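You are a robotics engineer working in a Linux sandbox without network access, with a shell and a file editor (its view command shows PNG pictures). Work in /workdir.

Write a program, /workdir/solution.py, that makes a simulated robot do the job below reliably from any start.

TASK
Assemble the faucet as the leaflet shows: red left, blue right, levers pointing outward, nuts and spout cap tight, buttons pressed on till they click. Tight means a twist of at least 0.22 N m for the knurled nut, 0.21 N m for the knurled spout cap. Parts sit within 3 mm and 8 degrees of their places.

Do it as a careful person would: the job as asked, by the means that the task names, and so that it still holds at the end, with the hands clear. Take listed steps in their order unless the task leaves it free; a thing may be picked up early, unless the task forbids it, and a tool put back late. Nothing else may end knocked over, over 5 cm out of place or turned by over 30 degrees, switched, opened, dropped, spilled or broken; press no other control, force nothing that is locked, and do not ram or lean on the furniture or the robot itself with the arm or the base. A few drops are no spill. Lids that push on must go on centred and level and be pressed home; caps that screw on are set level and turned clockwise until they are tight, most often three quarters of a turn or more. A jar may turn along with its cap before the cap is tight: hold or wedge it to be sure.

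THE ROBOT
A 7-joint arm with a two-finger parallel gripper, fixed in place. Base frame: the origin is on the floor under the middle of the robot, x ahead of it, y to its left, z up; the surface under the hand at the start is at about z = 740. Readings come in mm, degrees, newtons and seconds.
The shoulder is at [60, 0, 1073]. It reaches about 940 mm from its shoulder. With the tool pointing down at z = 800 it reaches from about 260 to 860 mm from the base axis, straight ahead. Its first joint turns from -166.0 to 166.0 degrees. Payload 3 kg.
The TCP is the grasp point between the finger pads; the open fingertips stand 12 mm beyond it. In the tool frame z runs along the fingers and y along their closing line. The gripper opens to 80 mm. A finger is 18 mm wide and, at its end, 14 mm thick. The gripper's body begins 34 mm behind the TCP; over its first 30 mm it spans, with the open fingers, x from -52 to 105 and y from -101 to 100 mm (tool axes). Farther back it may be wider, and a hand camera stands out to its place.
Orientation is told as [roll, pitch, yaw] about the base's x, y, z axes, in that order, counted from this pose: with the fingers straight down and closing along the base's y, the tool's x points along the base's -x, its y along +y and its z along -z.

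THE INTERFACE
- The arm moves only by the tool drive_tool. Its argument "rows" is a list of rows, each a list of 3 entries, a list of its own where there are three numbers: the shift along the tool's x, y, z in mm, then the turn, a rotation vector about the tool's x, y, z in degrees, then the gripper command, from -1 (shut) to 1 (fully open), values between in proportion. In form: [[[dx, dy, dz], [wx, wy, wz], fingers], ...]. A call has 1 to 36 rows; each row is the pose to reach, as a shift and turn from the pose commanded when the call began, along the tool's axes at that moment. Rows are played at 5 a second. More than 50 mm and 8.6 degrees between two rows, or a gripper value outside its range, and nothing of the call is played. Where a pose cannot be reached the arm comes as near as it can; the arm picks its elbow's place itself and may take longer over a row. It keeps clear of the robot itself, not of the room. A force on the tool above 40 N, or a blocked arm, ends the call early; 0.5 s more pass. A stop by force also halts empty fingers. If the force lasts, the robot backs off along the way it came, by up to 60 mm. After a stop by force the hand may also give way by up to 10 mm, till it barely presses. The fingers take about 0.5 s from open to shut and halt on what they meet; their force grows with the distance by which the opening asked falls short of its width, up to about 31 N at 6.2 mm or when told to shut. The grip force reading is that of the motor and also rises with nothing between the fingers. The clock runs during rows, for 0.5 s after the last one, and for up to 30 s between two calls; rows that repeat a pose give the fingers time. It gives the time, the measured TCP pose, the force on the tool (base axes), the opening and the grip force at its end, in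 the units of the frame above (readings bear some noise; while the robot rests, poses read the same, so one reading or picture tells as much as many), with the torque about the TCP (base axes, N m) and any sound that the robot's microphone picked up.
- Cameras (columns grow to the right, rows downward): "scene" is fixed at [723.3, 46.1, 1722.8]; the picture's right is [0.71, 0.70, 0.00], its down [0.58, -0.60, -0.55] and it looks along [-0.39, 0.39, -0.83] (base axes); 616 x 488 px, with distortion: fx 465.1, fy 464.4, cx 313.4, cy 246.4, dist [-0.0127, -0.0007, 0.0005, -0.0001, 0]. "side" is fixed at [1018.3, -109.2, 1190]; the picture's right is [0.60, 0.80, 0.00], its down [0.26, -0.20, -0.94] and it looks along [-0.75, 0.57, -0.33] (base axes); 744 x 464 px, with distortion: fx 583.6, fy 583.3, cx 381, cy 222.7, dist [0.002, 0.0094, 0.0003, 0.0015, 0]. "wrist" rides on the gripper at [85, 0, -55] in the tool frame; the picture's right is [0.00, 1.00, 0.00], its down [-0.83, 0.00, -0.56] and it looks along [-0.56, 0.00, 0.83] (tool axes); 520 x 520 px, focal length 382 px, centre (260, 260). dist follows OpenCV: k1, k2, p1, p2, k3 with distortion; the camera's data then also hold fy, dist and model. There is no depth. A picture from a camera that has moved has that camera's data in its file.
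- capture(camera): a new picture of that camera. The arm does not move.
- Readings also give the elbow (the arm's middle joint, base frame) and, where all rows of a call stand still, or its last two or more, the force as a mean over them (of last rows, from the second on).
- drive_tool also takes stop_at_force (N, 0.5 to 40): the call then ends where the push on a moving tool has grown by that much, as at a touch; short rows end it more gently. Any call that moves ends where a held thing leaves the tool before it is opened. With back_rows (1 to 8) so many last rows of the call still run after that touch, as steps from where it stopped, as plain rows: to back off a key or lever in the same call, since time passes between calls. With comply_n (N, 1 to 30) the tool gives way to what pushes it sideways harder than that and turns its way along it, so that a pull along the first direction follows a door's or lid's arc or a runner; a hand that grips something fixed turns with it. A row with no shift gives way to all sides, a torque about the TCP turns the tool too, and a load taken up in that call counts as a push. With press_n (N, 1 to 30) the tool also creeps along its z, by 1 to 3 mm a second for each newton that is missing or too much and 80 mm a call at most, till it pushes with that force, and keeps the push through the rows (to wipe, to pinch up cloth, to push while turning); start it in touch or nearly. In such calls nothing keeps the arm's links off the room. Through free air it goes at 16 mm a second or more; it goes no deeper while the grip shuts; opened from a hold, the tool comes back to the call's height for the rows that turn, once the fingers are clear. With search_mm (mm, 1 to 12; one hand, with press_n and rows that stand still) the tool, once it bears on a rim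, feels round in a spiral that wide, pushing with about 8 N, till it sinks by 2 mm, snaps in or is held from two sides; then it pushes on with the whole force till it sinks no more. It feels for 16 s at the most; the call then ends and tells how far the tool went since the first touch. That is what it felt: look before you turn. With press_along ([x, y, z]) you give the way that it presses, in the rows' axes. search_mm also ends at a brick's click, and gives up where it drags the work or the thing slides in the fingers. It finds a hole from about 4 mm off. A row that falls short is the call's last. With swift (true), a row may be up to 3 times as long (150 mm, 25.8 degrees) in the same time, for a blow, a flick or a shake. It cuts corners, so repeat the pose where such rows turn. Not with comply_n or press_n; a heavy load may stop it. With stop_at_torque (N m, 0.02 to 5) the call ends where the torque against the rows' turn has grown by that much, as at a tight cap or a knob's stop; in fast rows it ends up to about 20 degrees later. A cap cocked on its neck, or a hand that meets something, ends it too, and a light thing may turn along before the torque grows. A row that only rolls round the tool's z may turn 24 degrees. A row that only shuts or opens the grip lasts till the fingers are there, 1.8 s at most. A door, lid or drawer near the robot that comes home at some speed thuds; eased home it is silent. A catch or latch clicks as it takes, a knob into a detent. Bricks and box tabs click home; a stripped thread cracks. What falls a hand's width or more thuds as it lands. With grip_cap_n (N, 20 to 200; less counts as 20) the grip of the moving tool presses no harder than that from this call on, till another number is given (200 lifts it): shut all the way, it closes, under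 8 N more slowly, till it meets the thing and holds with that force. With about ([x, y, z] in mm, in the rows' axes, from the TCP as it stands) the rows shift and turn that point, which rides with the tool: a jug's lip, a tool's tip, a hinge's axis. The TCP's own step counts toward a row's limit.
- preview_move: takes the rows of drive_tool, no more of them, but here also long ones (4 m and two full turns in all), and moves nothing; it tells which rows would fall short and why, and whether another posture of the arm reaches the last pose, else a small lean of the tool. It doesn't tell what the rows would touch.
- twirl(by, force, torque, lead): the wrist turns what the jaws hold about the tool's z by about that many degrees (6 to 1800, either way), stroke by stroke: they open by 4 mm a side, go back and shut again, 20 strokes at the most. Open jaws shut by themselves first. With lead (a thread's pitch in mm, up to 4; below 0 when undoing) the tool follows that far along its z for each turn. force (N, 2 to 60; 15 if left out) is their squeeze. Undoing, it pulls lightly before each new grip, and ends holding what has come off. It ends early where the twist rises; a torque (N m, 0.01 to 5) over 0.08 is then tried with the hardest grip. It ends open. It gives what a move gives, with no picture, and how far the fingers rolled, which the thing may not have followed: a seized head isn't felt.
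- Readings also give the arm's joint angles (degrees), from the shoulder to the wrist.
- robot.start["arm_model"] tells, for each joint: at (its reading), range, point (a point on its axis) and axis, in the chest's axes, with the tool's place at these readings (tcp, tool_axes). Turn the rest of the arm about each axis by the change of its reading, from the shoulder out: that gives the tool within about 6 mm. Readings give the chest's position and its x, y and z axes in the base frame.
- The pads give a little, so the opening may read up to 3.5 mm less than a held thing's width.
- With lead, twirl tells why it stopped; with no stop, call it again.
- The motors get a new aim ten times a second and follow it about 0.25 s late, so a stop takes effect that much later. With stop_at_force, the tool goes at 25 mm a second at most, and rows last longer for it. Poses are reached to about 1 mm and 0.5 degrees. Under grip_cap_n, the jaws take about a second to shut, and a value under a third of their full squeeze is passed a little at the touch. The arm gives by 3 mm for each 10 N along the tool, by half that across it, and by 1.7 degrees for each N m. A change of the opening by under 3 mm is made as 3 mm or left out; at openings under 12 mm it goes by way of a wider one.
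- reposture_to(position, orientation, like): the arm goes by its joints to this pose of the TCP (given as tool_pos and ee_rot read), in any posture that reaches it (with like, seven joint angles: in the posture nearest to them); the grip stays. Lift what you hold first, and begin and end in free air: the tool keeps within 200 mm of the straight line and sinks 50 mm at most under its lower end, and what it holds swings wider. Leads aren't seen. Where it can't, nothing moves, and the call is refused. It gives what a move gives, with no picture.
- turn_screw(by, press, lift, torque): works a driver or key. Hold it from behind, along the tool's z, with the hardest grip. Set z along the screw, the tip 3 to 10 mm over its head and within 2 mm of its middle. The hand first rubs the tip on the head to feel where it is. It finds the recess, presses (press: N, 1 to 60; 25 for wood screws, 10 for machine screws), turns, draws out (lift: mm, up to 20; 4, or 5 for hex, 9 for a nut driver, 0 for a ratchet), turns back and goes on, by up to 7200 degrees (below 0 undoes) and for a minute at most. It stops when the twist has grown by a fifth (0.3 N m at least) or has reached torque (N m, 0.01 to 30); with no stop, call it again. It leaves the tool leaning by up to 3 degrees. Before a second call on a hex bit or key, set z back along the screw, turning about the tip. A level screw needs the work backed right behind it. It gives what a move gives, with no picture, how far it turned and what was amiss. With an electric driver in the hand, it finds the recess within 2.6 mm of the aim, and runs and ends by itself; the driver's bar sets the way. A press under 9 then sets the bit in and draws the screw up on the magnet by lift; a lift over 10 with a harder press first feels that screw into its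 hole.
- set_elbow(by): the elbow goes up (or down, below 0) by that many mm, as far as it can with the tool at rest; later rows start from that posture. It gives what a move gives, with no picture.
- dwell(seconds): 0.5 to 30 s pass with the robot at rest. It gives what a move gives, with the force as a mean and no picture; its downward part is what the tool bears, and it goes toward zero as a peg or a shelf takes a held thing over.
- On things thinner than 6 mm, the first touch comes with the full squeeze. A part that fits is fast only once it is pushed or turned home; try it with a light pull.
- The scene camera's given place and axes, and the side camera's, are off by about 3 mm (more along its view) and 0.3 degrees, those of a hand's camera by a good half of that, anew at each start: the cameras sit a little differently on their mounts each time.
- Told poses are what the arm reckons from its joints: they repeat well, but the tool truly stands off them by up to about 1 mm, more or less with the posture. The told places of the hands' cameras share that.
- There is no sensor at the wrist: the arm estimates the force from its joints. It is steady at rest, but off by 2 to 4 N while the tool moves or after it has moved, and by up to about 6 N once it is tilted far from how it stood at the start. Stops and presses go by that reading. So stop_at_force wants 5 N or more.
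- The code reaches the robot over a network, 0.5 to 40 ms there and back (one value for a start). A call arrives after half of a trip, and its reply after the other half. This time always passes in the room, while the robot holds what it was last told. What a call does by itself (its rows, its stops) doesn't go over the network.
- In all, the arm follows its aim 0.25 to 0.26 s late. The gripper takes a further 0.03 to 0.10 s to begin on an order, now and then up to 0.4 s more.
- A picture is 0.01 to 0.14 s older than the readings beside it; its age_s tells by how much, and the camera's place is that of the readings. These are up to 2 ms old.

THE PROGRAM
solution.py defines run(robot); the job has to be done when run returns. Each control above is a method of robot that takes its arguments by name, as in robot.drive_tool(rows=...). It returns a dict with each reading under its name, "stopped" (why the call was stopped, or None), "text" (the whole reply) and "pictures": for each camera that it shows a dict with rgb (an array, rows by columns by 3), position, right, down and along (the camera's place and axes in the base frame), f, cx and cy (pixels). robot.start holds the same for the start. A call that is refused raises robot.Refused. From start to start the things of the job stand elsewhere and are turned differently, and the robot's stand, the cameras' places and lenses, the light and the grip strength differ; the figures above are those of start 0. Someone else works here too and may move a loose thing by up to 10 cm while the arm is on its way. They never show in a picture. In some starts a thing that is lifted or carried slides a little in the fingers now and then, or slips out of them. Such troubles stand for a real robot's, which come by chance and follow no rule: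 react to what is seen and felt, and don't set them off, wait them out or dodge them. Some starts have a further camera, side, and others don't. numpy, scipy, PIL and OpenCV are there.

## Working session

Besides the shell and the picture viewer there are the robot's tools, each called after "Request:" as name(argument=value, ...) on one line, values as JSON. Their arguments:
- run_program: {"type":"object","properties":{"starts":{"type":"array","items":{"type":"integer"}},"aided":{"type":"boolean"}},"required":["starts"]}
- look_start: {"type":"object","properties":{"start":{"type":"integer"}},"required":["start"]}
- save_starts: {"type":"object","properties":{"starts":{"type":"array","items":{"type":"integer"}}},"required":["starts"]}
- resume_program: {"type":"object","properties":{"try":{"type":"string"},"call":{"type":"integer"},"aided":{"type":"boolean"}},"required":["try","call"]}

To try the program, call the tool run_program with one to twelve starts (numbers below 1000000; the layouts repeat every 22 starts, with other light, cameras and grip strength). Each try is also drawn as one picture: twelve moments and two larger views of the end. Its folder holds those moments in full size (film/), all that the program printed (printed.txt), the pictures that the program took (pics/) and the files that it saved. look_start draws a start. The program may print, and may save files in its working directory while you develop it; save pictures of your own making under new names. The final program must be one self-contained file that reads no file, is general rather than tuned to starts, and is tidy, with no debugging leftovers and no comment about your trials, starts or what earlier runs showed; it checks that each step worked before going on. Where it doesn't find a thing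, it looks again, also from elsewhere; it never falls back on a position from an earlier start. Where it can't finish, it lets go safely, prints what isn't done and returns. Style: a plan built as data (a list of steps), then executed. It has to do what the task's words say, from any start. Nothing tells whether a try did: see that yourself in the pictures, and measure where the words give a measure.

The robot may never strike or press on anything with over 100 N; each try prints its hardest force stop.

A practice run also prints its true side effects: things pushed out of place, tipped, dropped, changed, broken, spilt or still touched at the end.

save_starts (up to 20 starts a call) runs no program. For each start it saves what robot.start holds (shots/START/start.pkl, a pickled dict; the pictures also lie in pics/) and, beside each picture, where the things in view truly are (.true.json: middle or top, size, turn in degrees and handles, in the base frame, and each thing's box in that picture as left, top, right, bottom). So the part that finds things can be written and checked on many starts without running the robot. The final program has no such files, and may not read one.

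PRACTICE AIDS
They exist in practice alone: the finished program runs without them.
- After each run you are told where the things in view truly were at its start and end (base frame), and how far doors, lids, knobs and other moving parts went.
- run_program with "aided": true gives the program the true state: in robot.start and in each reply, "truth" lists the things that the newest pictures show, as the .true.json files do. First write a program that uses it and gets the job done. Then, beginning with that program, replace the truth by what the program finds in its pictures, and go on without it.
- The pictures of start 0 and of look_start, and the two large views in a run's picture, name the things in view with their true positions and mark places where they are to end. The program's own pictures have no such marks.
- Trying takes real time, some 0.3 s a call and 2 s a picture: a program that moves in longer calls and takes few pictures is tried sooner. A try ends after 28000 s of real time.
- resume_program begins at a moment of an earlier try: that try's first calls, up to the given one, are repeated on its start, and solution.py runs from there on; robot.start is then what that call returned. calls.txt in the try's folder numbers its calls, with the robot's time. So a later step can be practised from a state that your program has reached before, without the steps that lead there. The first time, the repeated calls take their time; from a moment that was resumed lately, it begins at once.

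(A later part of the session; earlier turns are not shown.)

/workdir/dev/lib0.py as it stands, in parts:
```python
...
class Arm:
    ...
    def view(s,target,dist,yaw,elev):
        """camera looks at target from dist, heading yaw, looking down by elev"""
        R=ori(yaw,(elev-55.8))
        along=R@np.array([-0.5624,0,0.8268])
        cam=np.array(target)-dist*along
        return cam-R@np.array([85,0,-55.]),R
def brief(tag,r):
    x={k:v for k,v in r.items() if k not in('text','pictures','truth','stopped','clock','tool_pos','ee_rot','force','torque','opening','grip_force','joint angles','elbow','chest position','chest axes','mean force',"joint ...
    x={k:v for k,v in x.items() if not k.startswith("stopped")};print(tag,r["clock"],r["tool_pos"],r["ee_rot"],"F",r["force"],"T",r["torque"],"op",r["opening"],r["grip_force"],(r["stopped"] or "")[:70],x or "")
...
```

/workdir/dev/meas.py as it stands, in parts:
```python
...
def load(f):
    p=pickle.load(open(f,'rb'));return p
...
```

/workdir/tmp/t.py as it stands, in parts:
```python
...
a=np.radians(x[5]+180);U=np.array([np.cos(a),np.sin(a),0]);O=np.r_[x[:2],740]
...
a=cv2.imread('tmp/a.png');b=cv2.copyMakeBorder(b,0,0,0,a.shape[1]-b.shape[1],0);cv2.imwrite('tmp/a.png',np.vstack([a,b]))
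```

View /workdir/tmp/b.png

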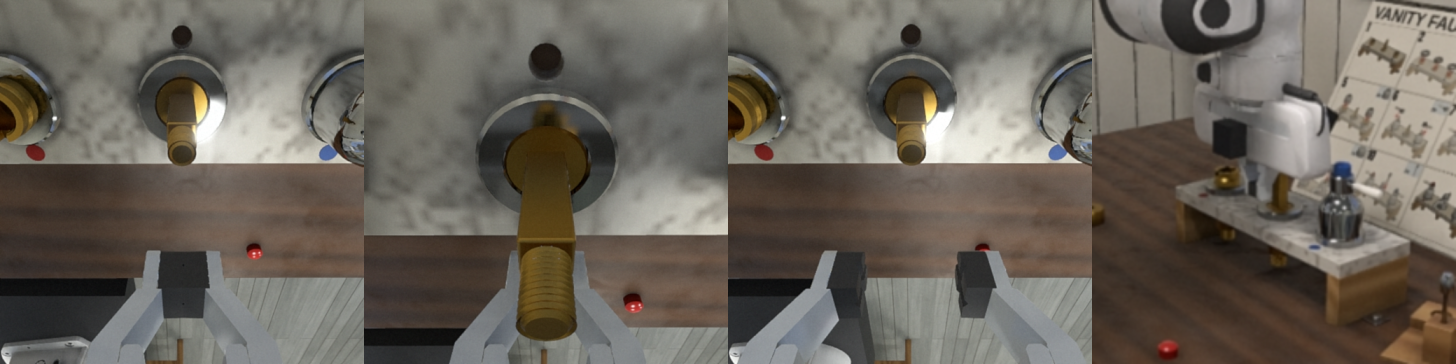

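```bash
cd /workdir; mkdir -p src; cat > src/a_base.py <<'E'
"""Assembles the vanity faucet in the order of its leaflet.

Lengths are in mm, angles in degrees. A pose is a 4 x 4 matrix in the base frame. The deck's frame
has its origin at the foot of the middle shank, x towards the blue valve, y towards the leaflet. A
part's frame has its origin in the middle of its underside, z along its bore, and x along its lever,
keys or tube.
"""
from collections import namedtuple
from functools import cached_property

import cv2
import numpy as np
from scipy import ndimage
from scipy.spatial.transform import Rotation

UP = np.array([0.0, 0.0, 1.0])
TABLE_Z = 740.0
DECK_HEIGHT = 72.0
VALVE_X = {"left": -102.0, "middle": 0.0, "right": 102.0}


class Trouble(Exception):
    """One attempt at a step went wrong."""


# ------------------------------------------------------------------------------------ geometry

def unit(v):
    v = np.asarray(v, float)
    return v / (np.linalg.norm(v, axis=-1, keepdims=True) + 1e-12)


def wrap(angle, middle=0.0):
    return (angle - middle + 180.0) % 360.0 - 180.0 + middle


def bearing(v):
    return np.degrees(np.arctan2(v[1], v[0]))


def towards(angle):
    return np.array([np.cos(np.radians(angle)), np.sin(np.radians(angle)), 0.0])


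def frame(origin=(0, 0, 0), yaw=0.0, pitch=0.0, roll=0.0):
    pose = np.eye(4)
    pose[:3, :3] = Rotation.from_euler("ZYX", [yaw, pitch, roll], degrees=True).as_matrix()
    pose[:3, 3] = origin
    return pose


FINGERS_DOWN = np.diag([-1.0, 1.0, -1.0, 1.0])


def tool_frame(origin, yaw, pitch=0.0, roll=0.0):
    """With a pitch above zero the hand leans towards its yaw and the camera rises over the TCP."""
    return frame(origin, yaw, pitch, roll) @ FINGERS_DOWN


def tool_angles(pose):
    return Rotation.from_matrix((pose @ FINGERS_DOWN)[:3, :3]).as_euler("ZYX", degrees=True)


def inverse(pose):
    result = np.eye(4)
    result[:3, :3] = pose[:3, :3].T
    result[:3, 3] = -pose[:3, :3].T @ pose[:3, 3]
    return result


def carry(pose, points):
    return np.asarray(points, float) @ pose[:3, :3].T + pose[:3, 3]


def shifted(pose, shift):
    result = pose.copy()
    result[:3, 3] += shift
    return result


def turned(pose, rotvec, about):
    motion = np.eye(4)
    motion[:3, :3] = Rotation.from_rotvec(rotvec, degrees=True).as_matrix()
    motion[:3, 3] = about - motion[:3, :3] @ about
    return motion @ pose


def difference(start, end):
    """Shift and rotation vector from one pose to another, in the axes of the first."""
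    step = inverse(start) @ end
    return step[:3, 3], Rotation.from_matrix(step[:3, :3]).as_rotvec(degrees=True)


def tilt_of(pose):
    return np.degrees(np.arccos(np.clip(pose[2, 2], -1, 1)))


def lattice(*axes):
    return np.stack(np.meshgrid(*axes, indexing="ij"), -1).reshape(-1, len(axes)).astype(float)


def span(half, step):
    count = int(half // step)
    return np.arange(-count, count + 1) * float(step)


E
cat > src/b_hand.py <<'E'
# ------------------------------------------------------------------------------- hand and arm

CAMERA_MOUNT = np.array([[0.0, -0.82708, -0.56208, 85.0],
                         [1.0, 0.0, 0.0, 0.0],
                         [0.0, -0.56208, 0.82708, -55.0],
                         [0.0, 0.0, 0.0, 1.0]])
CAMERA_SLANT = 34.2
FINGER_TIP = 12.0
FINGER_HALF_WIDTH = 9.0
PALM = 34.5
BODY_BOXES = [((-21, 21), (-96, 96), (-42, -PALM)), ((-27, 27), (-102, 102), (-62, -42)),
              ((-33, 33), (-104, 104), (-104, -62)), ((-53, -30), (-19, 19), (-86, -43)),
              ((72, 115), (-17, 17), (-90, -48)), ((30, 80), (-8, 8), (-104, -68)),
              ((-52, 52), (-52, 52), (-240, -104))]


def finger_boxes(opening):
    """Each box is its ranges along the tool's x, y and z."""
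    half = opening / 2
    boxes = [((-9, 9), (half, half + 14.5), (-7, FINGER_TIP)),
             ((-10, 10), (half + 7, half + 21), (-17, -7)),
             ((-11, 11), (half + 10, half + 27), (-PALM, -17))]
    return boxes + [(x, (-y[1], -y[0]), z) for x, y, z in boxes]


def box_skin(boxes, step):
    skins = []
    for box in boxes:
        points = lattice(*[np.linspace(a, b, int(np.ceil((b - a) / step)) + 1) for a, b in box])
        low, high = np.array(box, float).T
        skins.append(points[((points == low) | (points == high)).any(1)])
    return np.vstack(skins)


BODY_SKIN = np.vstack([box_skin(BODY_BOXES[:1], 9), box_skin(BODY_BOXES[1:-1], 16),
                       box_skin(BODY_BOXES[-1:], 35)])


E
cat > src/c_view.py <<'E'
# ------------------------------------------------------------------------------------ pictures

def sample(image, uv):
    """Bilinear look-up at pixel positions of any shape."""
    flat = uv.reshape(-1, 2).astype(np.float32)
    flat = np.vstack([flat, np.zeros((-len(flat) % 1024, 2), np.float32)]).reshape(-1, 1024, 2)
    values = cv2.remap(image, flat, None, cv2.INTER_LINEAR).reshape((-1,) + image.shape[2:])
    return values[:uv.size // 2].reshape(uv.shape[:-1] + image.shape[2:])


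def edge_field(image, softness=0.035):
    """Direction of the edge at each pixel as a doubled-angle vector, of length 1 at a clear edge."""
    gx = cv2.Sobel(image, cv2.CV_32F, 1, 0, scale=1 / 8)
    gy = cv2.Sobel(image, cv2.CV_32F, 0, 1, scale=1 / 8)
    xx, yy, xy = (gx * gx).mean(-1), (gy * gy).mean(-1), (gx * gy).mean(-1)
    return np.dstack([xx - yy, 2 * xy]) / (xx + yy + softness ** 2)[..., None]


class View:
    """A picture and the place it was taken from."""

    def __init__(self, picture, tool=None, mount=None, opening=80.0):
        self.rgb = np.asarray(picture["rgb"], np.uint8)
        self.focal = np.array([picture["f"], picture.get("fy", picture["f"])])
        self.centre = np.array([picture["cx"], picture["cy"]])
        self.tool, self.opening = tool, opening
        if tool is None:
            self.pose = np.eye(4)
            self.pose[:3] = np.array([picture[k] for k in ("right", "down", "along", "position")]).T
        else:
            self.pose = tool @ mount

    @property
    def eye(self):
        return self.pose[:3, 3]

    def project(self, points):
        local = (points - self.eye) @ self.pose[:3, :3]
        return self.centre + self.focal * local[..., :2] / np.maximum(local[..., 2:], 1.0)

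    def on_plane(self, uv, z):
        flat = (np.asarray(uv, float) - self.centre) / self.focal
        ray = np.concatenate([flat, np.ones(flat.shape[:-1] + (1,))], -1) @ self.pose[:3, :3].T
        return self.eye + ray * (z - self.eye[2]) / np.minimum(ray[..., 2:], -1e-3)

    def pixel_size(self, point):
        return max((point - self.eye) @ self.pose[:3, 2], 1.0) / self.focal[0]

    def shows(self, points):
        return sample(self.unhidden, self.project(points)) > 0.99

    @cached_property
    def unhidden(self):
        """1 where the picture shows the room, 0 on the fingers and at its border."""
        mask = np.zeros(self.rgb.shape[:2], np.uint8)
        mask[3:-3, 3:-3] = 1
        if self.tool is not None:
            for box in finger_boxes(self.opening):
                corners = self.project(carry(self.tool, lattice(*box)))
                hull = cv2.convexHull(np.round(corners).astype(np.int32))
                cv2.fillConvexPoly(mask, hull, 0)
        return cv2.erode(mask, np.ones((5, 5), np.uint8)).astype(np.float32)

    @cached_property
    def smooth(self):
        return cv2.GaussianBlur(self.rgb.astype(np.float32), (0, 0), 0.7)

    @cached_property
    def log(self):
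        return np.log(self.smooth + 20)

    @cached_property
    def edges(self):
        return edge_field(self.log)

    @cached_property
    def colours(self):
        """How much each pixel looks like each material, from 0 to 1."""
        red, green, blue = np.moveaxis(np.log(self.smooth + 8), -1, 0)
        warm, yellow = red - green, green - blue

        def ramp(value, low, high):
            return np.clip((value - low) / (high - low), 0, 1)

        return {"red": ramp(warm - yellow, 0.35, 0.65) * ramp(warm, 0.5, 0.7),
                "blue": ramp(blue - red, 0.35, 0.65),
                "brass": ramp(yellow - warm, 0.15, 0.35) * ramp(yellow, 0.35, 0.55),
                "pale": ramp(-abs(red - blue), -0.5, -0.3) * ramp(self.smooth.min(-1), 60, 100)}

    def blobs(self, colour, smallest=3):
        """Middles and areas, in pixels, of the patches of one colour."""
        mask = (self.colours[colour] * self.unhidden > 0.5).astype(np.uint8)
        _, _, stats, middles = cv2.connectedComponentsWithStats(mask)
        keep = stats[1:, cv2.CC_STAT_AREA] >= smallest
        return middles[1:][keep], stats[1:, cv2.CC_STAT_AREA][keep]

    def share(self, colour, points):
        return float(sample(self.colours[colour], self.project(points)).mean())


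E
cat > tmp/deckfind.py <<'E'
def spot_deck(view):
    """Rough pose of the deck from its two brass valves on pale marble, with a mark from 0 to 1."""
    middles, _ = view.blobs("brass", 6)
    spots = view.on_plane(middles, TABLE_Z + DECK_HEIGHT + 13)
    spots = spots[np.hypot(*spots[:, :2].T) < 1000]
    marble = lattice([-135, -70, -50, -30, 30, 50, 70, 135], [-25, 0, 25, 45], [0])
    around = lattice([-100, -50, 0, 50, 100], [-90, 100], [0])
    best = (0.0, None)
    for left in spots:
        for right in spots[abs(np.linalg.norm(spots - left, axis=1) - 204) < 16]:
            deck = frame((left + right) / 2 - 13 * UP, bearing(right - left))
            if deck[:2, 1] @ deck[:2, 3] > 0:
                shank = view.share("brass", carry(deck, lattice(span(6, 3), span(6, 3), [5, 20, 35])))
                mark = view.share("pale", carry(deck, marble)) * min(1.0, 3 * shank)
                mark *= 1 - 0.5 * view.share("pale", carry(deck, around))
                best = max(best, (mark, deck), key=lambda found: found[0])
    return best
E
cat src/a_base.py src/b_hand.py src/c_view.py tmp/deckfind.py > tmp/t.py; cat >> tmp/t.py <<'E'
import pickle,json
np.set_printoptions(suppress=True,precision=0,linewidth=200)
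A={}
for s in range(40):
    st=pickle.load(open(f'shots/{s}/start.pkl','rb'));r=[spot_deck(View(p)) for p in st['pictures'].values()]
    d=max(r,key=lambda x:x[0])[1]
    print(s,[(round(m,2),*(np.r_[d[:2,3],bearing(d[:,0])].round().astype(int).tolist() if d is not None else [])) for m,d in r])
    T={}
    for c in ['scene','wrist','side']:
        for o in json.load(open(f'shots/{s}/pics/000_{c}.true.json'))['things']: T[(o['name'],tuple(o['centre']))]=o
    if s<22:
        for (n,c) in T: A.setdefault(n,[]).append(carry(inverse(d),c)[:2])
im=np.zeros((700,1300,3),np.uint8);cv2.rectangle(im,(500,350-58),(800,350+45),(200,200,200),1)
for i,(n,v) in enumerate(A.items()):
    v=np.array(v);print(n,v.min(0),v.max(0))
    for x,y in v: cv2.putText(im,n.split()[-1][:3],(int(650+x)-10,int(350-y)+4),0,0.4,(80+60*(i%4),255-50*(i%3),100+50*(i//3)))
cv2.imwrite('tmp/a.png',im[30:650])
E
python3 tmp/t.py
```

```text
0 [(0.97, 248, 536, 0), (0.81, 247, 535, 0), (0.62, 240, 538, -1)]
1 [(0.89, 374, 454, -45), (0.0,), (0.6, 381, 453, -46)]
2 [(0.89, 479, 424, -45), (0.0,), (0.55, 483, 416, -45)]
3 [(0.87, 412, 487, -45), (0.83, 414, 478, -43), (0.73, 416, 485, -45)]
4 [(0.96, 491, 407, -45), (0.0,), (0.7, 485, 405, -45)]
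5 [(0.37, 320, 484, -29), (0.56, 480, 338, -49), (0.68, 410, 398, -45)]
6 [(0.73, 586, -7, -90), (0.01, 495, -159, -147), (0.52, 590, 2, -90)]
7 [(0.84, 532, 52, -90), (0.0, 448, -135, -41), (0.56, 538, 57, -91)]
8 [(0.88, 439, 446, -45), (0.0,), (0.69, 452, 450, -45)]
9 [(0.86, 106, 580, 0), (0.84, 100, 587, 0), (0.8, 104, 585, 0)]
10 [(0.88, 373, -375, -135), (0.0,), (0.73, 384, -384, -136)]
11 [(0.9, 540, 10, -90), (0.0,), (0.68, 538, 1, -91)]
12 [(0.93, 485, 485, -45), (0.0,), (0.69, 481, 480, -46)]
13 [(0.82, 99, 588, 0), (0.84, 101, 586, 0), (0.11, 303, 612, 14)]
14 [(0.88, 471, 411, -46), (0.53, 540, 325, -52), (0.74, 486, 409, -45)]
15 [(0.9, 488, 341, -45), (0.0,), (0.63, 484, 342, -46)]
16 [(0.81, 556, 416, -45), (0.0, 674, 202, 0), (0.62, 547, 415, -44)]
17 [(0.82, 578, -155, -90), (0.0,), (0.63, 583, -151, -90)]
18 [(0.95, 587, -1, -90), (0.0,), (0.74, 588, 2, -90)]
19 [(0.92, 513, 379, -45), (0.0,), (0.73, 518, 386, -45)]
20 [(0.75, 479, 417, -45), (0.11, 601, 225, -33), (0.59, 484, 407, -45)]
21 [(0.9, 522, 313, -45), (1.0, 517, 304, -45), (0.48, 520, 298, -45)]
22 [(0.85, 242, 537, 0), (0.0,), (0.6, 244, 535, -1)]
23 [(0.81, 446, 389, -47), (0.73, 380, 448, -45), (0.53, 379, 456, -45)]
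24 [(0.75, 485, 407, -45), (0.43, 575, 348, -30), (0.58, 479, 421, -45)]
25 [(0.8, 412, 478, -44), (0.0,), (0.59, 407, 494, -45)]
26 [(0.91, 487, 412, -45), (0.0,), (0.71, 484, 415, -45)]
27 [(0.88, 411, 408, -45), (0.9, 416, 413, -44), (0.76, 413, 416, -45)]
28 [(0.66, 583, -6, -90), (0.11, 484, -167, -142), (0.66, 584, -3, -91)]
29 [(0.87, 534, 57, -90), (0.05, 446, -115, -145), (0.28, 554, -154, -80)]
30 [(0.9, 449, 448, -45), (0.0, 656, 252, -143), (0.74, 449, 459, -46)]
31 [(0.86, 104, 581, -1), (0.42, 201, 573, 2), (0.63, 89, 578, 1)]
32 [(0.81, 377, -381, -135), (0.88, 382, -379, -133), (0.76, 361, -384, -135)]
33 [(0.9, 543, -2, -90), (0.9, 534, -1, -90), (0.67, 535, -1, -91)]
34 [(0.86, 484, 486, -45), (0.9, 482, 484, -45), (0.62, 481, 491, -45)]
35 [(0.87, 102, 586, 0), (0.0,), (0.74, 105, 586, 0)]
36 [(0.86, 493, 417, -45), (0.9, 483, 412, -45), (0.61, 485, 410, -45)]
37 [(0.84, 476, 346, -46), (0.0,), (0.52, 489, 326, -45)]
38 [(0.78, 546, 426, -45), (0.0,), (0.01, 666, 253, 1)]
39 [(0.81, 588, -150, -90), (0.82, 582, -159, -89), (0.62, 589, -149, -91)]
base ring [-546. -246.] [132. 150.]
red cartridge [ -80. -174.] [421. 163.]
bell cover [-438. -231.] [103. 259.]
lever handle [-530. -211.] [ 33. 247.]
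blue cartridge [  28. -234.] [406. 187.]
spout [ 284. -185.] [505.  82.]
lift rod [222. -76.] [309.  61.]
knurled nut [-446. -222.] [-47. 131.]
red button [  29. -240.] [221. -48.]
blue button [ 126. -251.] [376. -48.]
knurled spout cap [ 219. -239.] [489. -61.]
```

View /workdir/tmp/a.png

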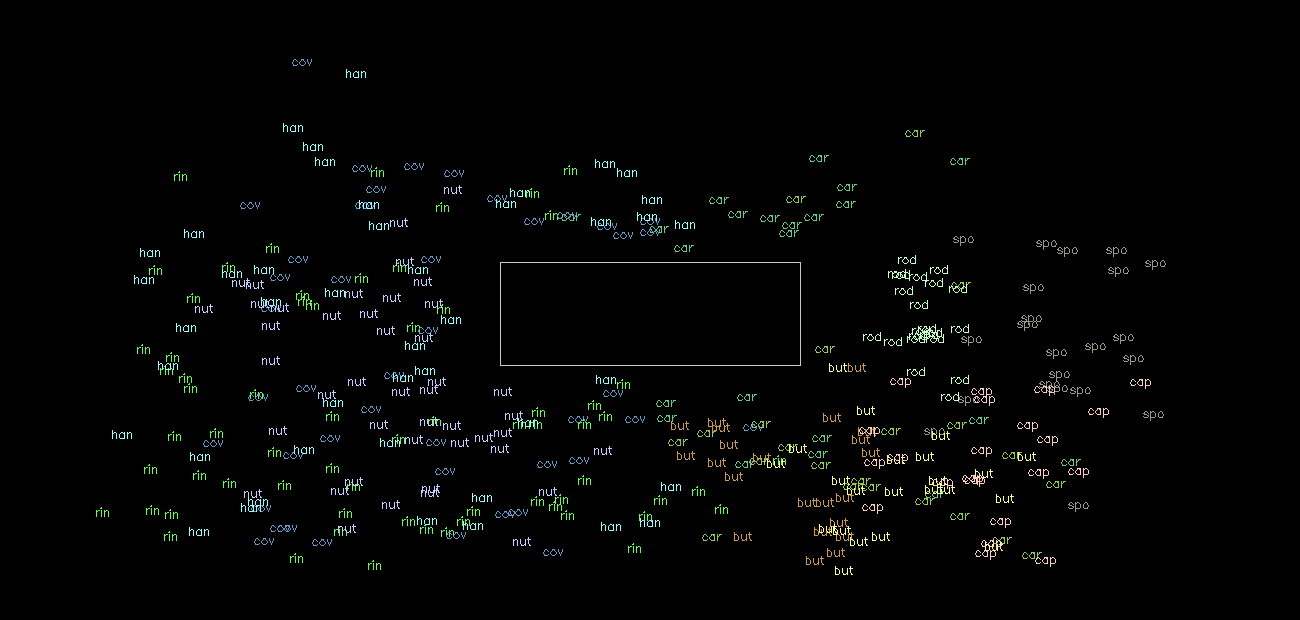

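```bash
cd /workdir && ls -la . src dev tmp runs | head -120 && cat src/a_base.py src/b_hand.py
```

```text
.:
total 44
drwxr-xr-x  9 agent agent 4096 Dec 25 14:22 .
drwxr-xr-x 22 root  root  4096 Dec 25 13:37 ..
drwxr-xr-x  2 agent agent 4096 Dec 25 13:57 dev
drwxr-xr-x  2 agent agent 4096 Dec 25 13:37 pics
drwxr-xr-x 10 agent agent 4096 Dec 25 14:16 runs
drwxr-xr-x 42 agent agent 4096 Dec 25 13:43 shots
-rw-r--r--  1 agent agent 5718 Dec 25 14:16 solution.py
drwxr-xr-x  2 agent agent 4096 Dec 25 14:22 src
drwxr-xr-x  3 agent agent 4096 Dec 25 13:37 start0
drwxr-xr-x  2 agent agent 4096 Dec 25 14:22 tmp

dev:
total 20
drwxr-xr-x 2 agent agent 4096 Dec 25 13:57 .
drwxr-xr-x 9 agent agent 4096 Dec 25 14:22 ..
-rw-r--r-- 1 agent agent 2123 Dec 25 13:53 efit.py
-rw-r--r-- 1 agent agent 4089 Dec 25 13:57 lib0.py
-rw-r--r-- 1 agent agent 3572 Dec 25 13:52 meas.py

runs:
total 40
drwxr-xr-x 10 agent agent 4096 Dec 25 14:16 .
drwxr-xr-x  9 agent agent 4096 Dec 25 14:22 ..
drwxr-xr-x  3 agent agent 4096 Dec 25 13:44 003_start12
drwxr-xr-x  4 agent agent 4096 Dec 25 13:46 004_start0
drwxr-xr-x  4 agent agent 4096 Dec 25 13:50 005_start0
drwxr-xr-x  4 agent agent 4096 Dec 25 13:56 006_start0
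drwxr-xr-x  4 agent agent 4096 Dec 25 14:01 007_start0
drwxr-xr-x  4 agent agent 4096 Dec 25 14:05 008_start0
drwxr-xr-x  4 agent agent 4096 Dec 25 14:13 009_start0
drwxr-xr-x  4 agent agent 4096 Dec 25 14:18 010_start0

src:
total 24
drwxr-xr-x 2 agent agent 4096 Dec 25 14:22 .
drwxr-xr-x 9 agent agent 4096 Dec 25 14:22 ..
-rw-r--r-- 1 agent agent 2903 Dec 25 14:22 a_base.py
-rw-r--r-- 1 agent agent 1514 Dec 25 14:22 b_hand.py
-rw-r--r-- 1 agent agent 4241 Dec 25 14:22 c_view.py

tmp:
total 2044
drwxr-xr-x 2 agent agent    4096 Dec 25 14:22 .
drwxr-xr-x 9 agent agent    4096 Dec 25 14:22 ..
-rw-r--r-- 1 agent agent   63655 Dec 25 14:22 a.png
-rw-r--r-- 1 agent agent  712378 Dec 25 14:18 b.png
-rw-r--r-- 1 agent agent 1273061 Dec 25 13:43 c.png
-rw-r--r-- 1 agent agent     176 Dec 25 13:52 corr0.npy
-rw-r--r-- 1 agent agent    1028 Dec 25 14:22 deckfind.py
-rw-r--r-- 1 agent agent     816 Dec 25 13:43 lay.py
-rw-r--r-- 1 agent agent    1511 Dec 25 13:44 lay2.py
-rw-r--r-- 1 agent agent     618 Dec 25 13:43 mont.py
-rw-r--r-- 1 agent agent   10658 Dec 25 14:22 t.py
"""Assembles the vanity faucet in the order of its leaflet.

Lengths are in mm, angles in degrees. A pose is a 4 x 4 matrix in the base frame. The deck's frame
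has its origin at the foot of the middle shank, x towards the blue valve, y towards the leaflet. A
part's frame has its origin in the middle of its underside, z along its bore, and x along its lever,
keys or tube.
"""
from collections import namedtuple
from functools import cached_property

import cv2
import numpy as np
from scipy import ndimage
from scipy.spatial.transform import Rotation

UP = np.array([0.0, 0.0, 1.0])
TABLE_Z = 740.0
DECK_HEIGHT = 72.0
VALVE_X = {"left": -102.0, "middle": 0.0, "right": 102.0}


class Trouble(Exception):
    """One attempt at a step went wrong."""


# ------------------------------------------------------------------------------------ geometry

def unit(v):
    v = np.asarray(v, float)
    return v / (np.linalg.norm(v, axis=-1, keepdims=True) + 1e-12)


def wrap(angle, middle=0.0):
    return (angle - middle + 180.0) % 360.0 - 180.0 + middle


def bearing(v):
    return np.degrees(np.arctan2(v[1], v[0]))


def towards(angle):
    return np.array([np.cos(np.radians(angle)), np.sin(np.radians(angle)), 0.0])


def frame(origin=(0, 0, 0), yaw=0.0, pitch=0.0, roll=0.0):
    pose = np.eye(4)
    pose[:3, :3] = Rotation.from_euler("ZYX", [yaw, pitch, roll], degrees=True).as_matrix()
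    pose[:3, 3] = origin
    return pose


FINGERS_DOWN = np.diag([-1.0, 1.0, -1.0, 1.0])


def tool_frame(origin, yaw, pitch=0.0, roll=0.0):
    """With a pitch above zero the hand leans towards its yaw and the camera rises over the TCP."""
    return frame(origin, yaw, pitch, roll) @ FINGERS_DOWN


def tool_angles(pose):
    return Rotation.from_matrix((pose @ FINGERS_DOWN)[:3, :3]).as_euler("ZYX", degrees=True)


def inverse(pose):
    result = np.eye(4)
    result[:3, :3] = pose[:3, :3].T
    result[:3, 3] = -pose[:3, :3].T @ pose[:3, 3]
    return result


def carry(pose, points):
    return np.asarray(points, float) @ pose[:3, :3].T + pose[:3, 3]


def shifted(pose, shift):
    result = pose.copy()
    result[:3, 3] += shift
    return result


def turned(pose, rotvec, about):
    motion = np.eye(4)
    motion[:3, :3] = Rotation.from_rotvec(rotvec, degrees=True).as_matrix()
    motion[:3, 3] = about - motion[:3, :3] @ about
    return motion @ pose


def difference(start, end):
    """Shift and rotation vector from one pose to another, in the axes of the first."""
    step = inverse(start) @ end
    return step[:3, 3], Rotation.from_matrix(step[:3, :3]).as_rotvec(degrees=True)


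def tilt_of(pose):
    return np.degrees(np.arccos(np.clip(pose[2, 2], -1, 1)))


def lattice(*axes):
    return np.stack(np.meshgrid(*axes, indexing="ij"), -1).reshape(-1, len(axes)).astype(float)


def span(half, step):
    count = int(half // step)
    return np.arange(-count, count + 1) * float(step)


# ------------------------------------------------------------------------------- hand and arm

CAMERA_MOUNT = np.array([[0.0, -0.82708, -0.56208, 85.0],
                         [1.0, 0.0, 0.0, 0.0],
                         [0.0, -0.56208, 0.82708, -55.0],
                         [0.0, 0.0, 0.0, 1.0]])
CAMERA_SLANT = 34.2
FINGER_TIP = 12.0
FINGER_HALF_WIDTH = 9.0
PALM = 34.5
BODY_BOXES = [((-21, 21), (-96, 96), (-42, -PALM)), ((-27, 27), (-102, 102), (-62, -42)),
              ((-33, 33), (-104, 104), (-104, -62)), ((-53, -30), (-19, 19), (-86, -43)),
              ((72, 115), (-17, 17), (-90, -48)), ((30, 80), (-8, 8), (-104, -68)),
              ((-52, 52), (-52, 52), (-240, -104))]


def finger_boxes(opening):
    """Each box is its ranges along the tool's x, y and z."""
    half = opening / 2
    boxes = [((-9, 9), (half, half + 14.5), (-7, FINGER_TIP)),
             ((-10, 10), (half + 7, half + 21), (-17, -7)),
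             ((-11, 11), (half + 10, half + 27), (-PALM, -17))]
    return boxes + [(x, (-y[1], -y[0]), z) for x, y, z in boxes]


def box_skin(boxes, step):
    skins = []
    for box in boxes:
        points = lattice(*[np.linspace(a, b, int(np.ceil((b - a) / step)) + 1) for a, b in box])
        low, high = np.array(box, float).T
        skins.append(points[((points == low) | (points == high)).any(1)])
    return np.vstack(skins)


BODY_SKIN = np.vstack([box_skin(BODY_BOXES[:1], 9), box_skin(BODY_BOXES[1:-1], 16),
                       box_skin(BODY_BOXES[-1:], 35)])
```

```bash
cd /workdir && cat src/c_view.py tmp/deckfind.py
```

```text
# ------------------------------------------------------------------------------------ pictures

def sample(image, uv):
    """Bilinear look-up at pixel positions of any shape."""
    flat = uv.reshape(-1, 2).astype(np.float32)
    flat = np.vstack([flat, np.zeros((-len(flat) % 1024, 2), np.float32)]).reshape(-1, 1024, 2)
    values = cv2.remap(image, flat, None, cv2.INTER_LINEAR).reshape((-1,) + image.shape[2:])
    return values[:uv.size // 2].reshape(uv.shape[:-1] + image.shape[2:])


def edge_field(image, softness=0.035):
    """Direction of the edge at each pixel as a doubled-angle vector, of length 1 at a clear edge."""
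    gx = cv2.Sobel(image, cv2.CV_32F, 1, 0, scale=1 / 8)
    gy = cv2.Sobel(image, cv2.CV_32F, 0, 1, scale=1 / 8)
    xx, yy, xy = (gx * gx).mean(-1), (gy * gy).mean(-1), (gx * gy).mean(-1)
    return np.dstack([xx - yy, 2 * xy]) / (xx + yy + softness ** 2)[..., None]


class View:
    """A picture and the place it was taken from."""

    def __init__(self, picture, tool=None, mount=None, opening=80.0):
        self.rgb = np.asarray(picture["rgb"], np.uint8)
        self.focal = np.array([picture["f"], picture.get("fy", picture["f"])])
        self.centre = np.array([picture["cx"], picture["cy"]])
        self.tool, self.opening = tool, opening
        if tool is None:
            self.pose = np.eye(4)
            self.pose[:3] = np.array([picture[k] for k in ("right", "down", "along", "position")]).T
        else:
            self.pose = tool @ mount

    @property
    def eye(self):
        return self.pose[:3, 3]

    def project(self, points):
        local = (points - self.eye) @ self.pose[:3, :3]
        return self.centre + self.focal * local[..., :2] / np.maximum(local[..., 2:], 1.0)

    def on_plane(self, uv, z):
        flat = (np.asarray(uv, float) - self.centre) / self.focal
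        ray = np.concatenate([flat, np.ones(flat.shape[:-1] + (1,))], -1) @ self.pose[:3, :3].T
        return self.eye + ray * (z - self.eye[2]) / np.minimum(ray[..., 2:], -1e-3)

    def pixel_size(self, point):
        return max((point - self.eye) @ self.pose[:3, 2], 1.0) / self.focal[0]

    def shows(self, points):
        return sample(self.unhidden, self.project(points)) > 0.99

    @cached_property
    def unhidden(self):
        """1 where the picture shows the room, 0 on the fingers and at its border."""
        mask = np.zeros(self.rgb.shape[:2], np.uint8)
        mask[3:-3, 3:-3] = 1
        if self.tool is not None:
            for box in finger_boxes(self.opening):
                corners = self.project(carry(self.tool, lattice(*box)))
                hull = cv2.convexHull(np.round(corners).astype(np.int32))
                cv2.fillConvexPoly(mask, hull, 0)
        return cv2.erode(mask, np.ones((5, 5), np.uint8)).astype(np.float32)

    @cached_property
    def smooth(self):
        return cv2.GaussianBlur(self.rgb.astype(np.float32), (0, 0), 0.7)

    @cached_property
    def log(self):
        return np.log(self.smooth + 20)

    @cached_property
    def edges(self):
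        return edge_field(self.log)

    @cached_property
    def colours(self):
        """How much each pixel looks like each material, from 0 to 1."""
        red, green, blue = np.moveaxis(np.log(self.smooth + 8), -1, 0)
        warm, yellow = red - green, green - blue

        def ramp(value, low, high):
            return np.clip((value - low) / (high - low), 0, 1)

        return {"red": ramp(warm - yellow, 0.35, 0.65) * ramp(warm, 0.5, 0.7),
                "blue": ramp(blue - red, 0.35, 0.65),
                "brass": ramp(yellow - warm, 0.15, 0.35) * ramp(yellow, 0.35, 0.55),
                "pale": ramp(-abs(red - blue), -0.5, -0.3) * ramp(self.smooth.min(-1), 60, 100)}

    def blobs(self, colour, smallest=3):
        """Middles and areas, in pixels, of the patches of one colour."""
        mask = (self.colours[colour] * self.unhidden > 0.5).astype(np.uint8)
        _, _, stats, middles = cv2.connectedComponentsWithStats(mask)
        keep = stats[1:, cv2.CC_STAT_AREA] >= smallest
        return middles[1:][keep], stats[1:, cv2.CC_STAT_AREA][keep]

    def share(self, colour, points):
        return float(sample(self.colours[colour], self.project(points)).mean())


def spot_deck(view):
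    """Rough pose of the deck from its two brass valves on pale marble, with a mark from 0 to 1."""
    middles, _ = view.blobs("brass", 6)
    spots = view.on_plane(middles, TABLE_Z + DECK_HEIGHT + 13)
    spots = spots[np.hypot(*spots[:, :2].T) < 1000]
    marble = lattice([-135, -70, -50, -30, 30, 50, 70, 135], [-25, 0, 25, 45], [0])
    around = lattice([-100, -50, 0, 50, 100], [-90, 100], [0])
    best = (0.0, None)
    for left in spots:
        for right in spots[abs(np.linalg.norm(spots - left, axis=1) - 204) < 16]:
            deck = frame((left + right) / 2 - 13 * UP, bearing(right - left))
            if deck[:2, 1] @ deck[:2, 3] > 0:
                shank = view.share("brass", carry(deck, lattice(span(6, 3), span(6, 3), [5, 20, 35])))
                mark = view.share("pale", carry(deck, marble)) * min(1.0, 3 * shank)
                mark *= 1 - 0.5 * view.share("pale", carry(deck, around))
                best = max(best, (mark, deck), key=lambda found: found[0])
    return best
```

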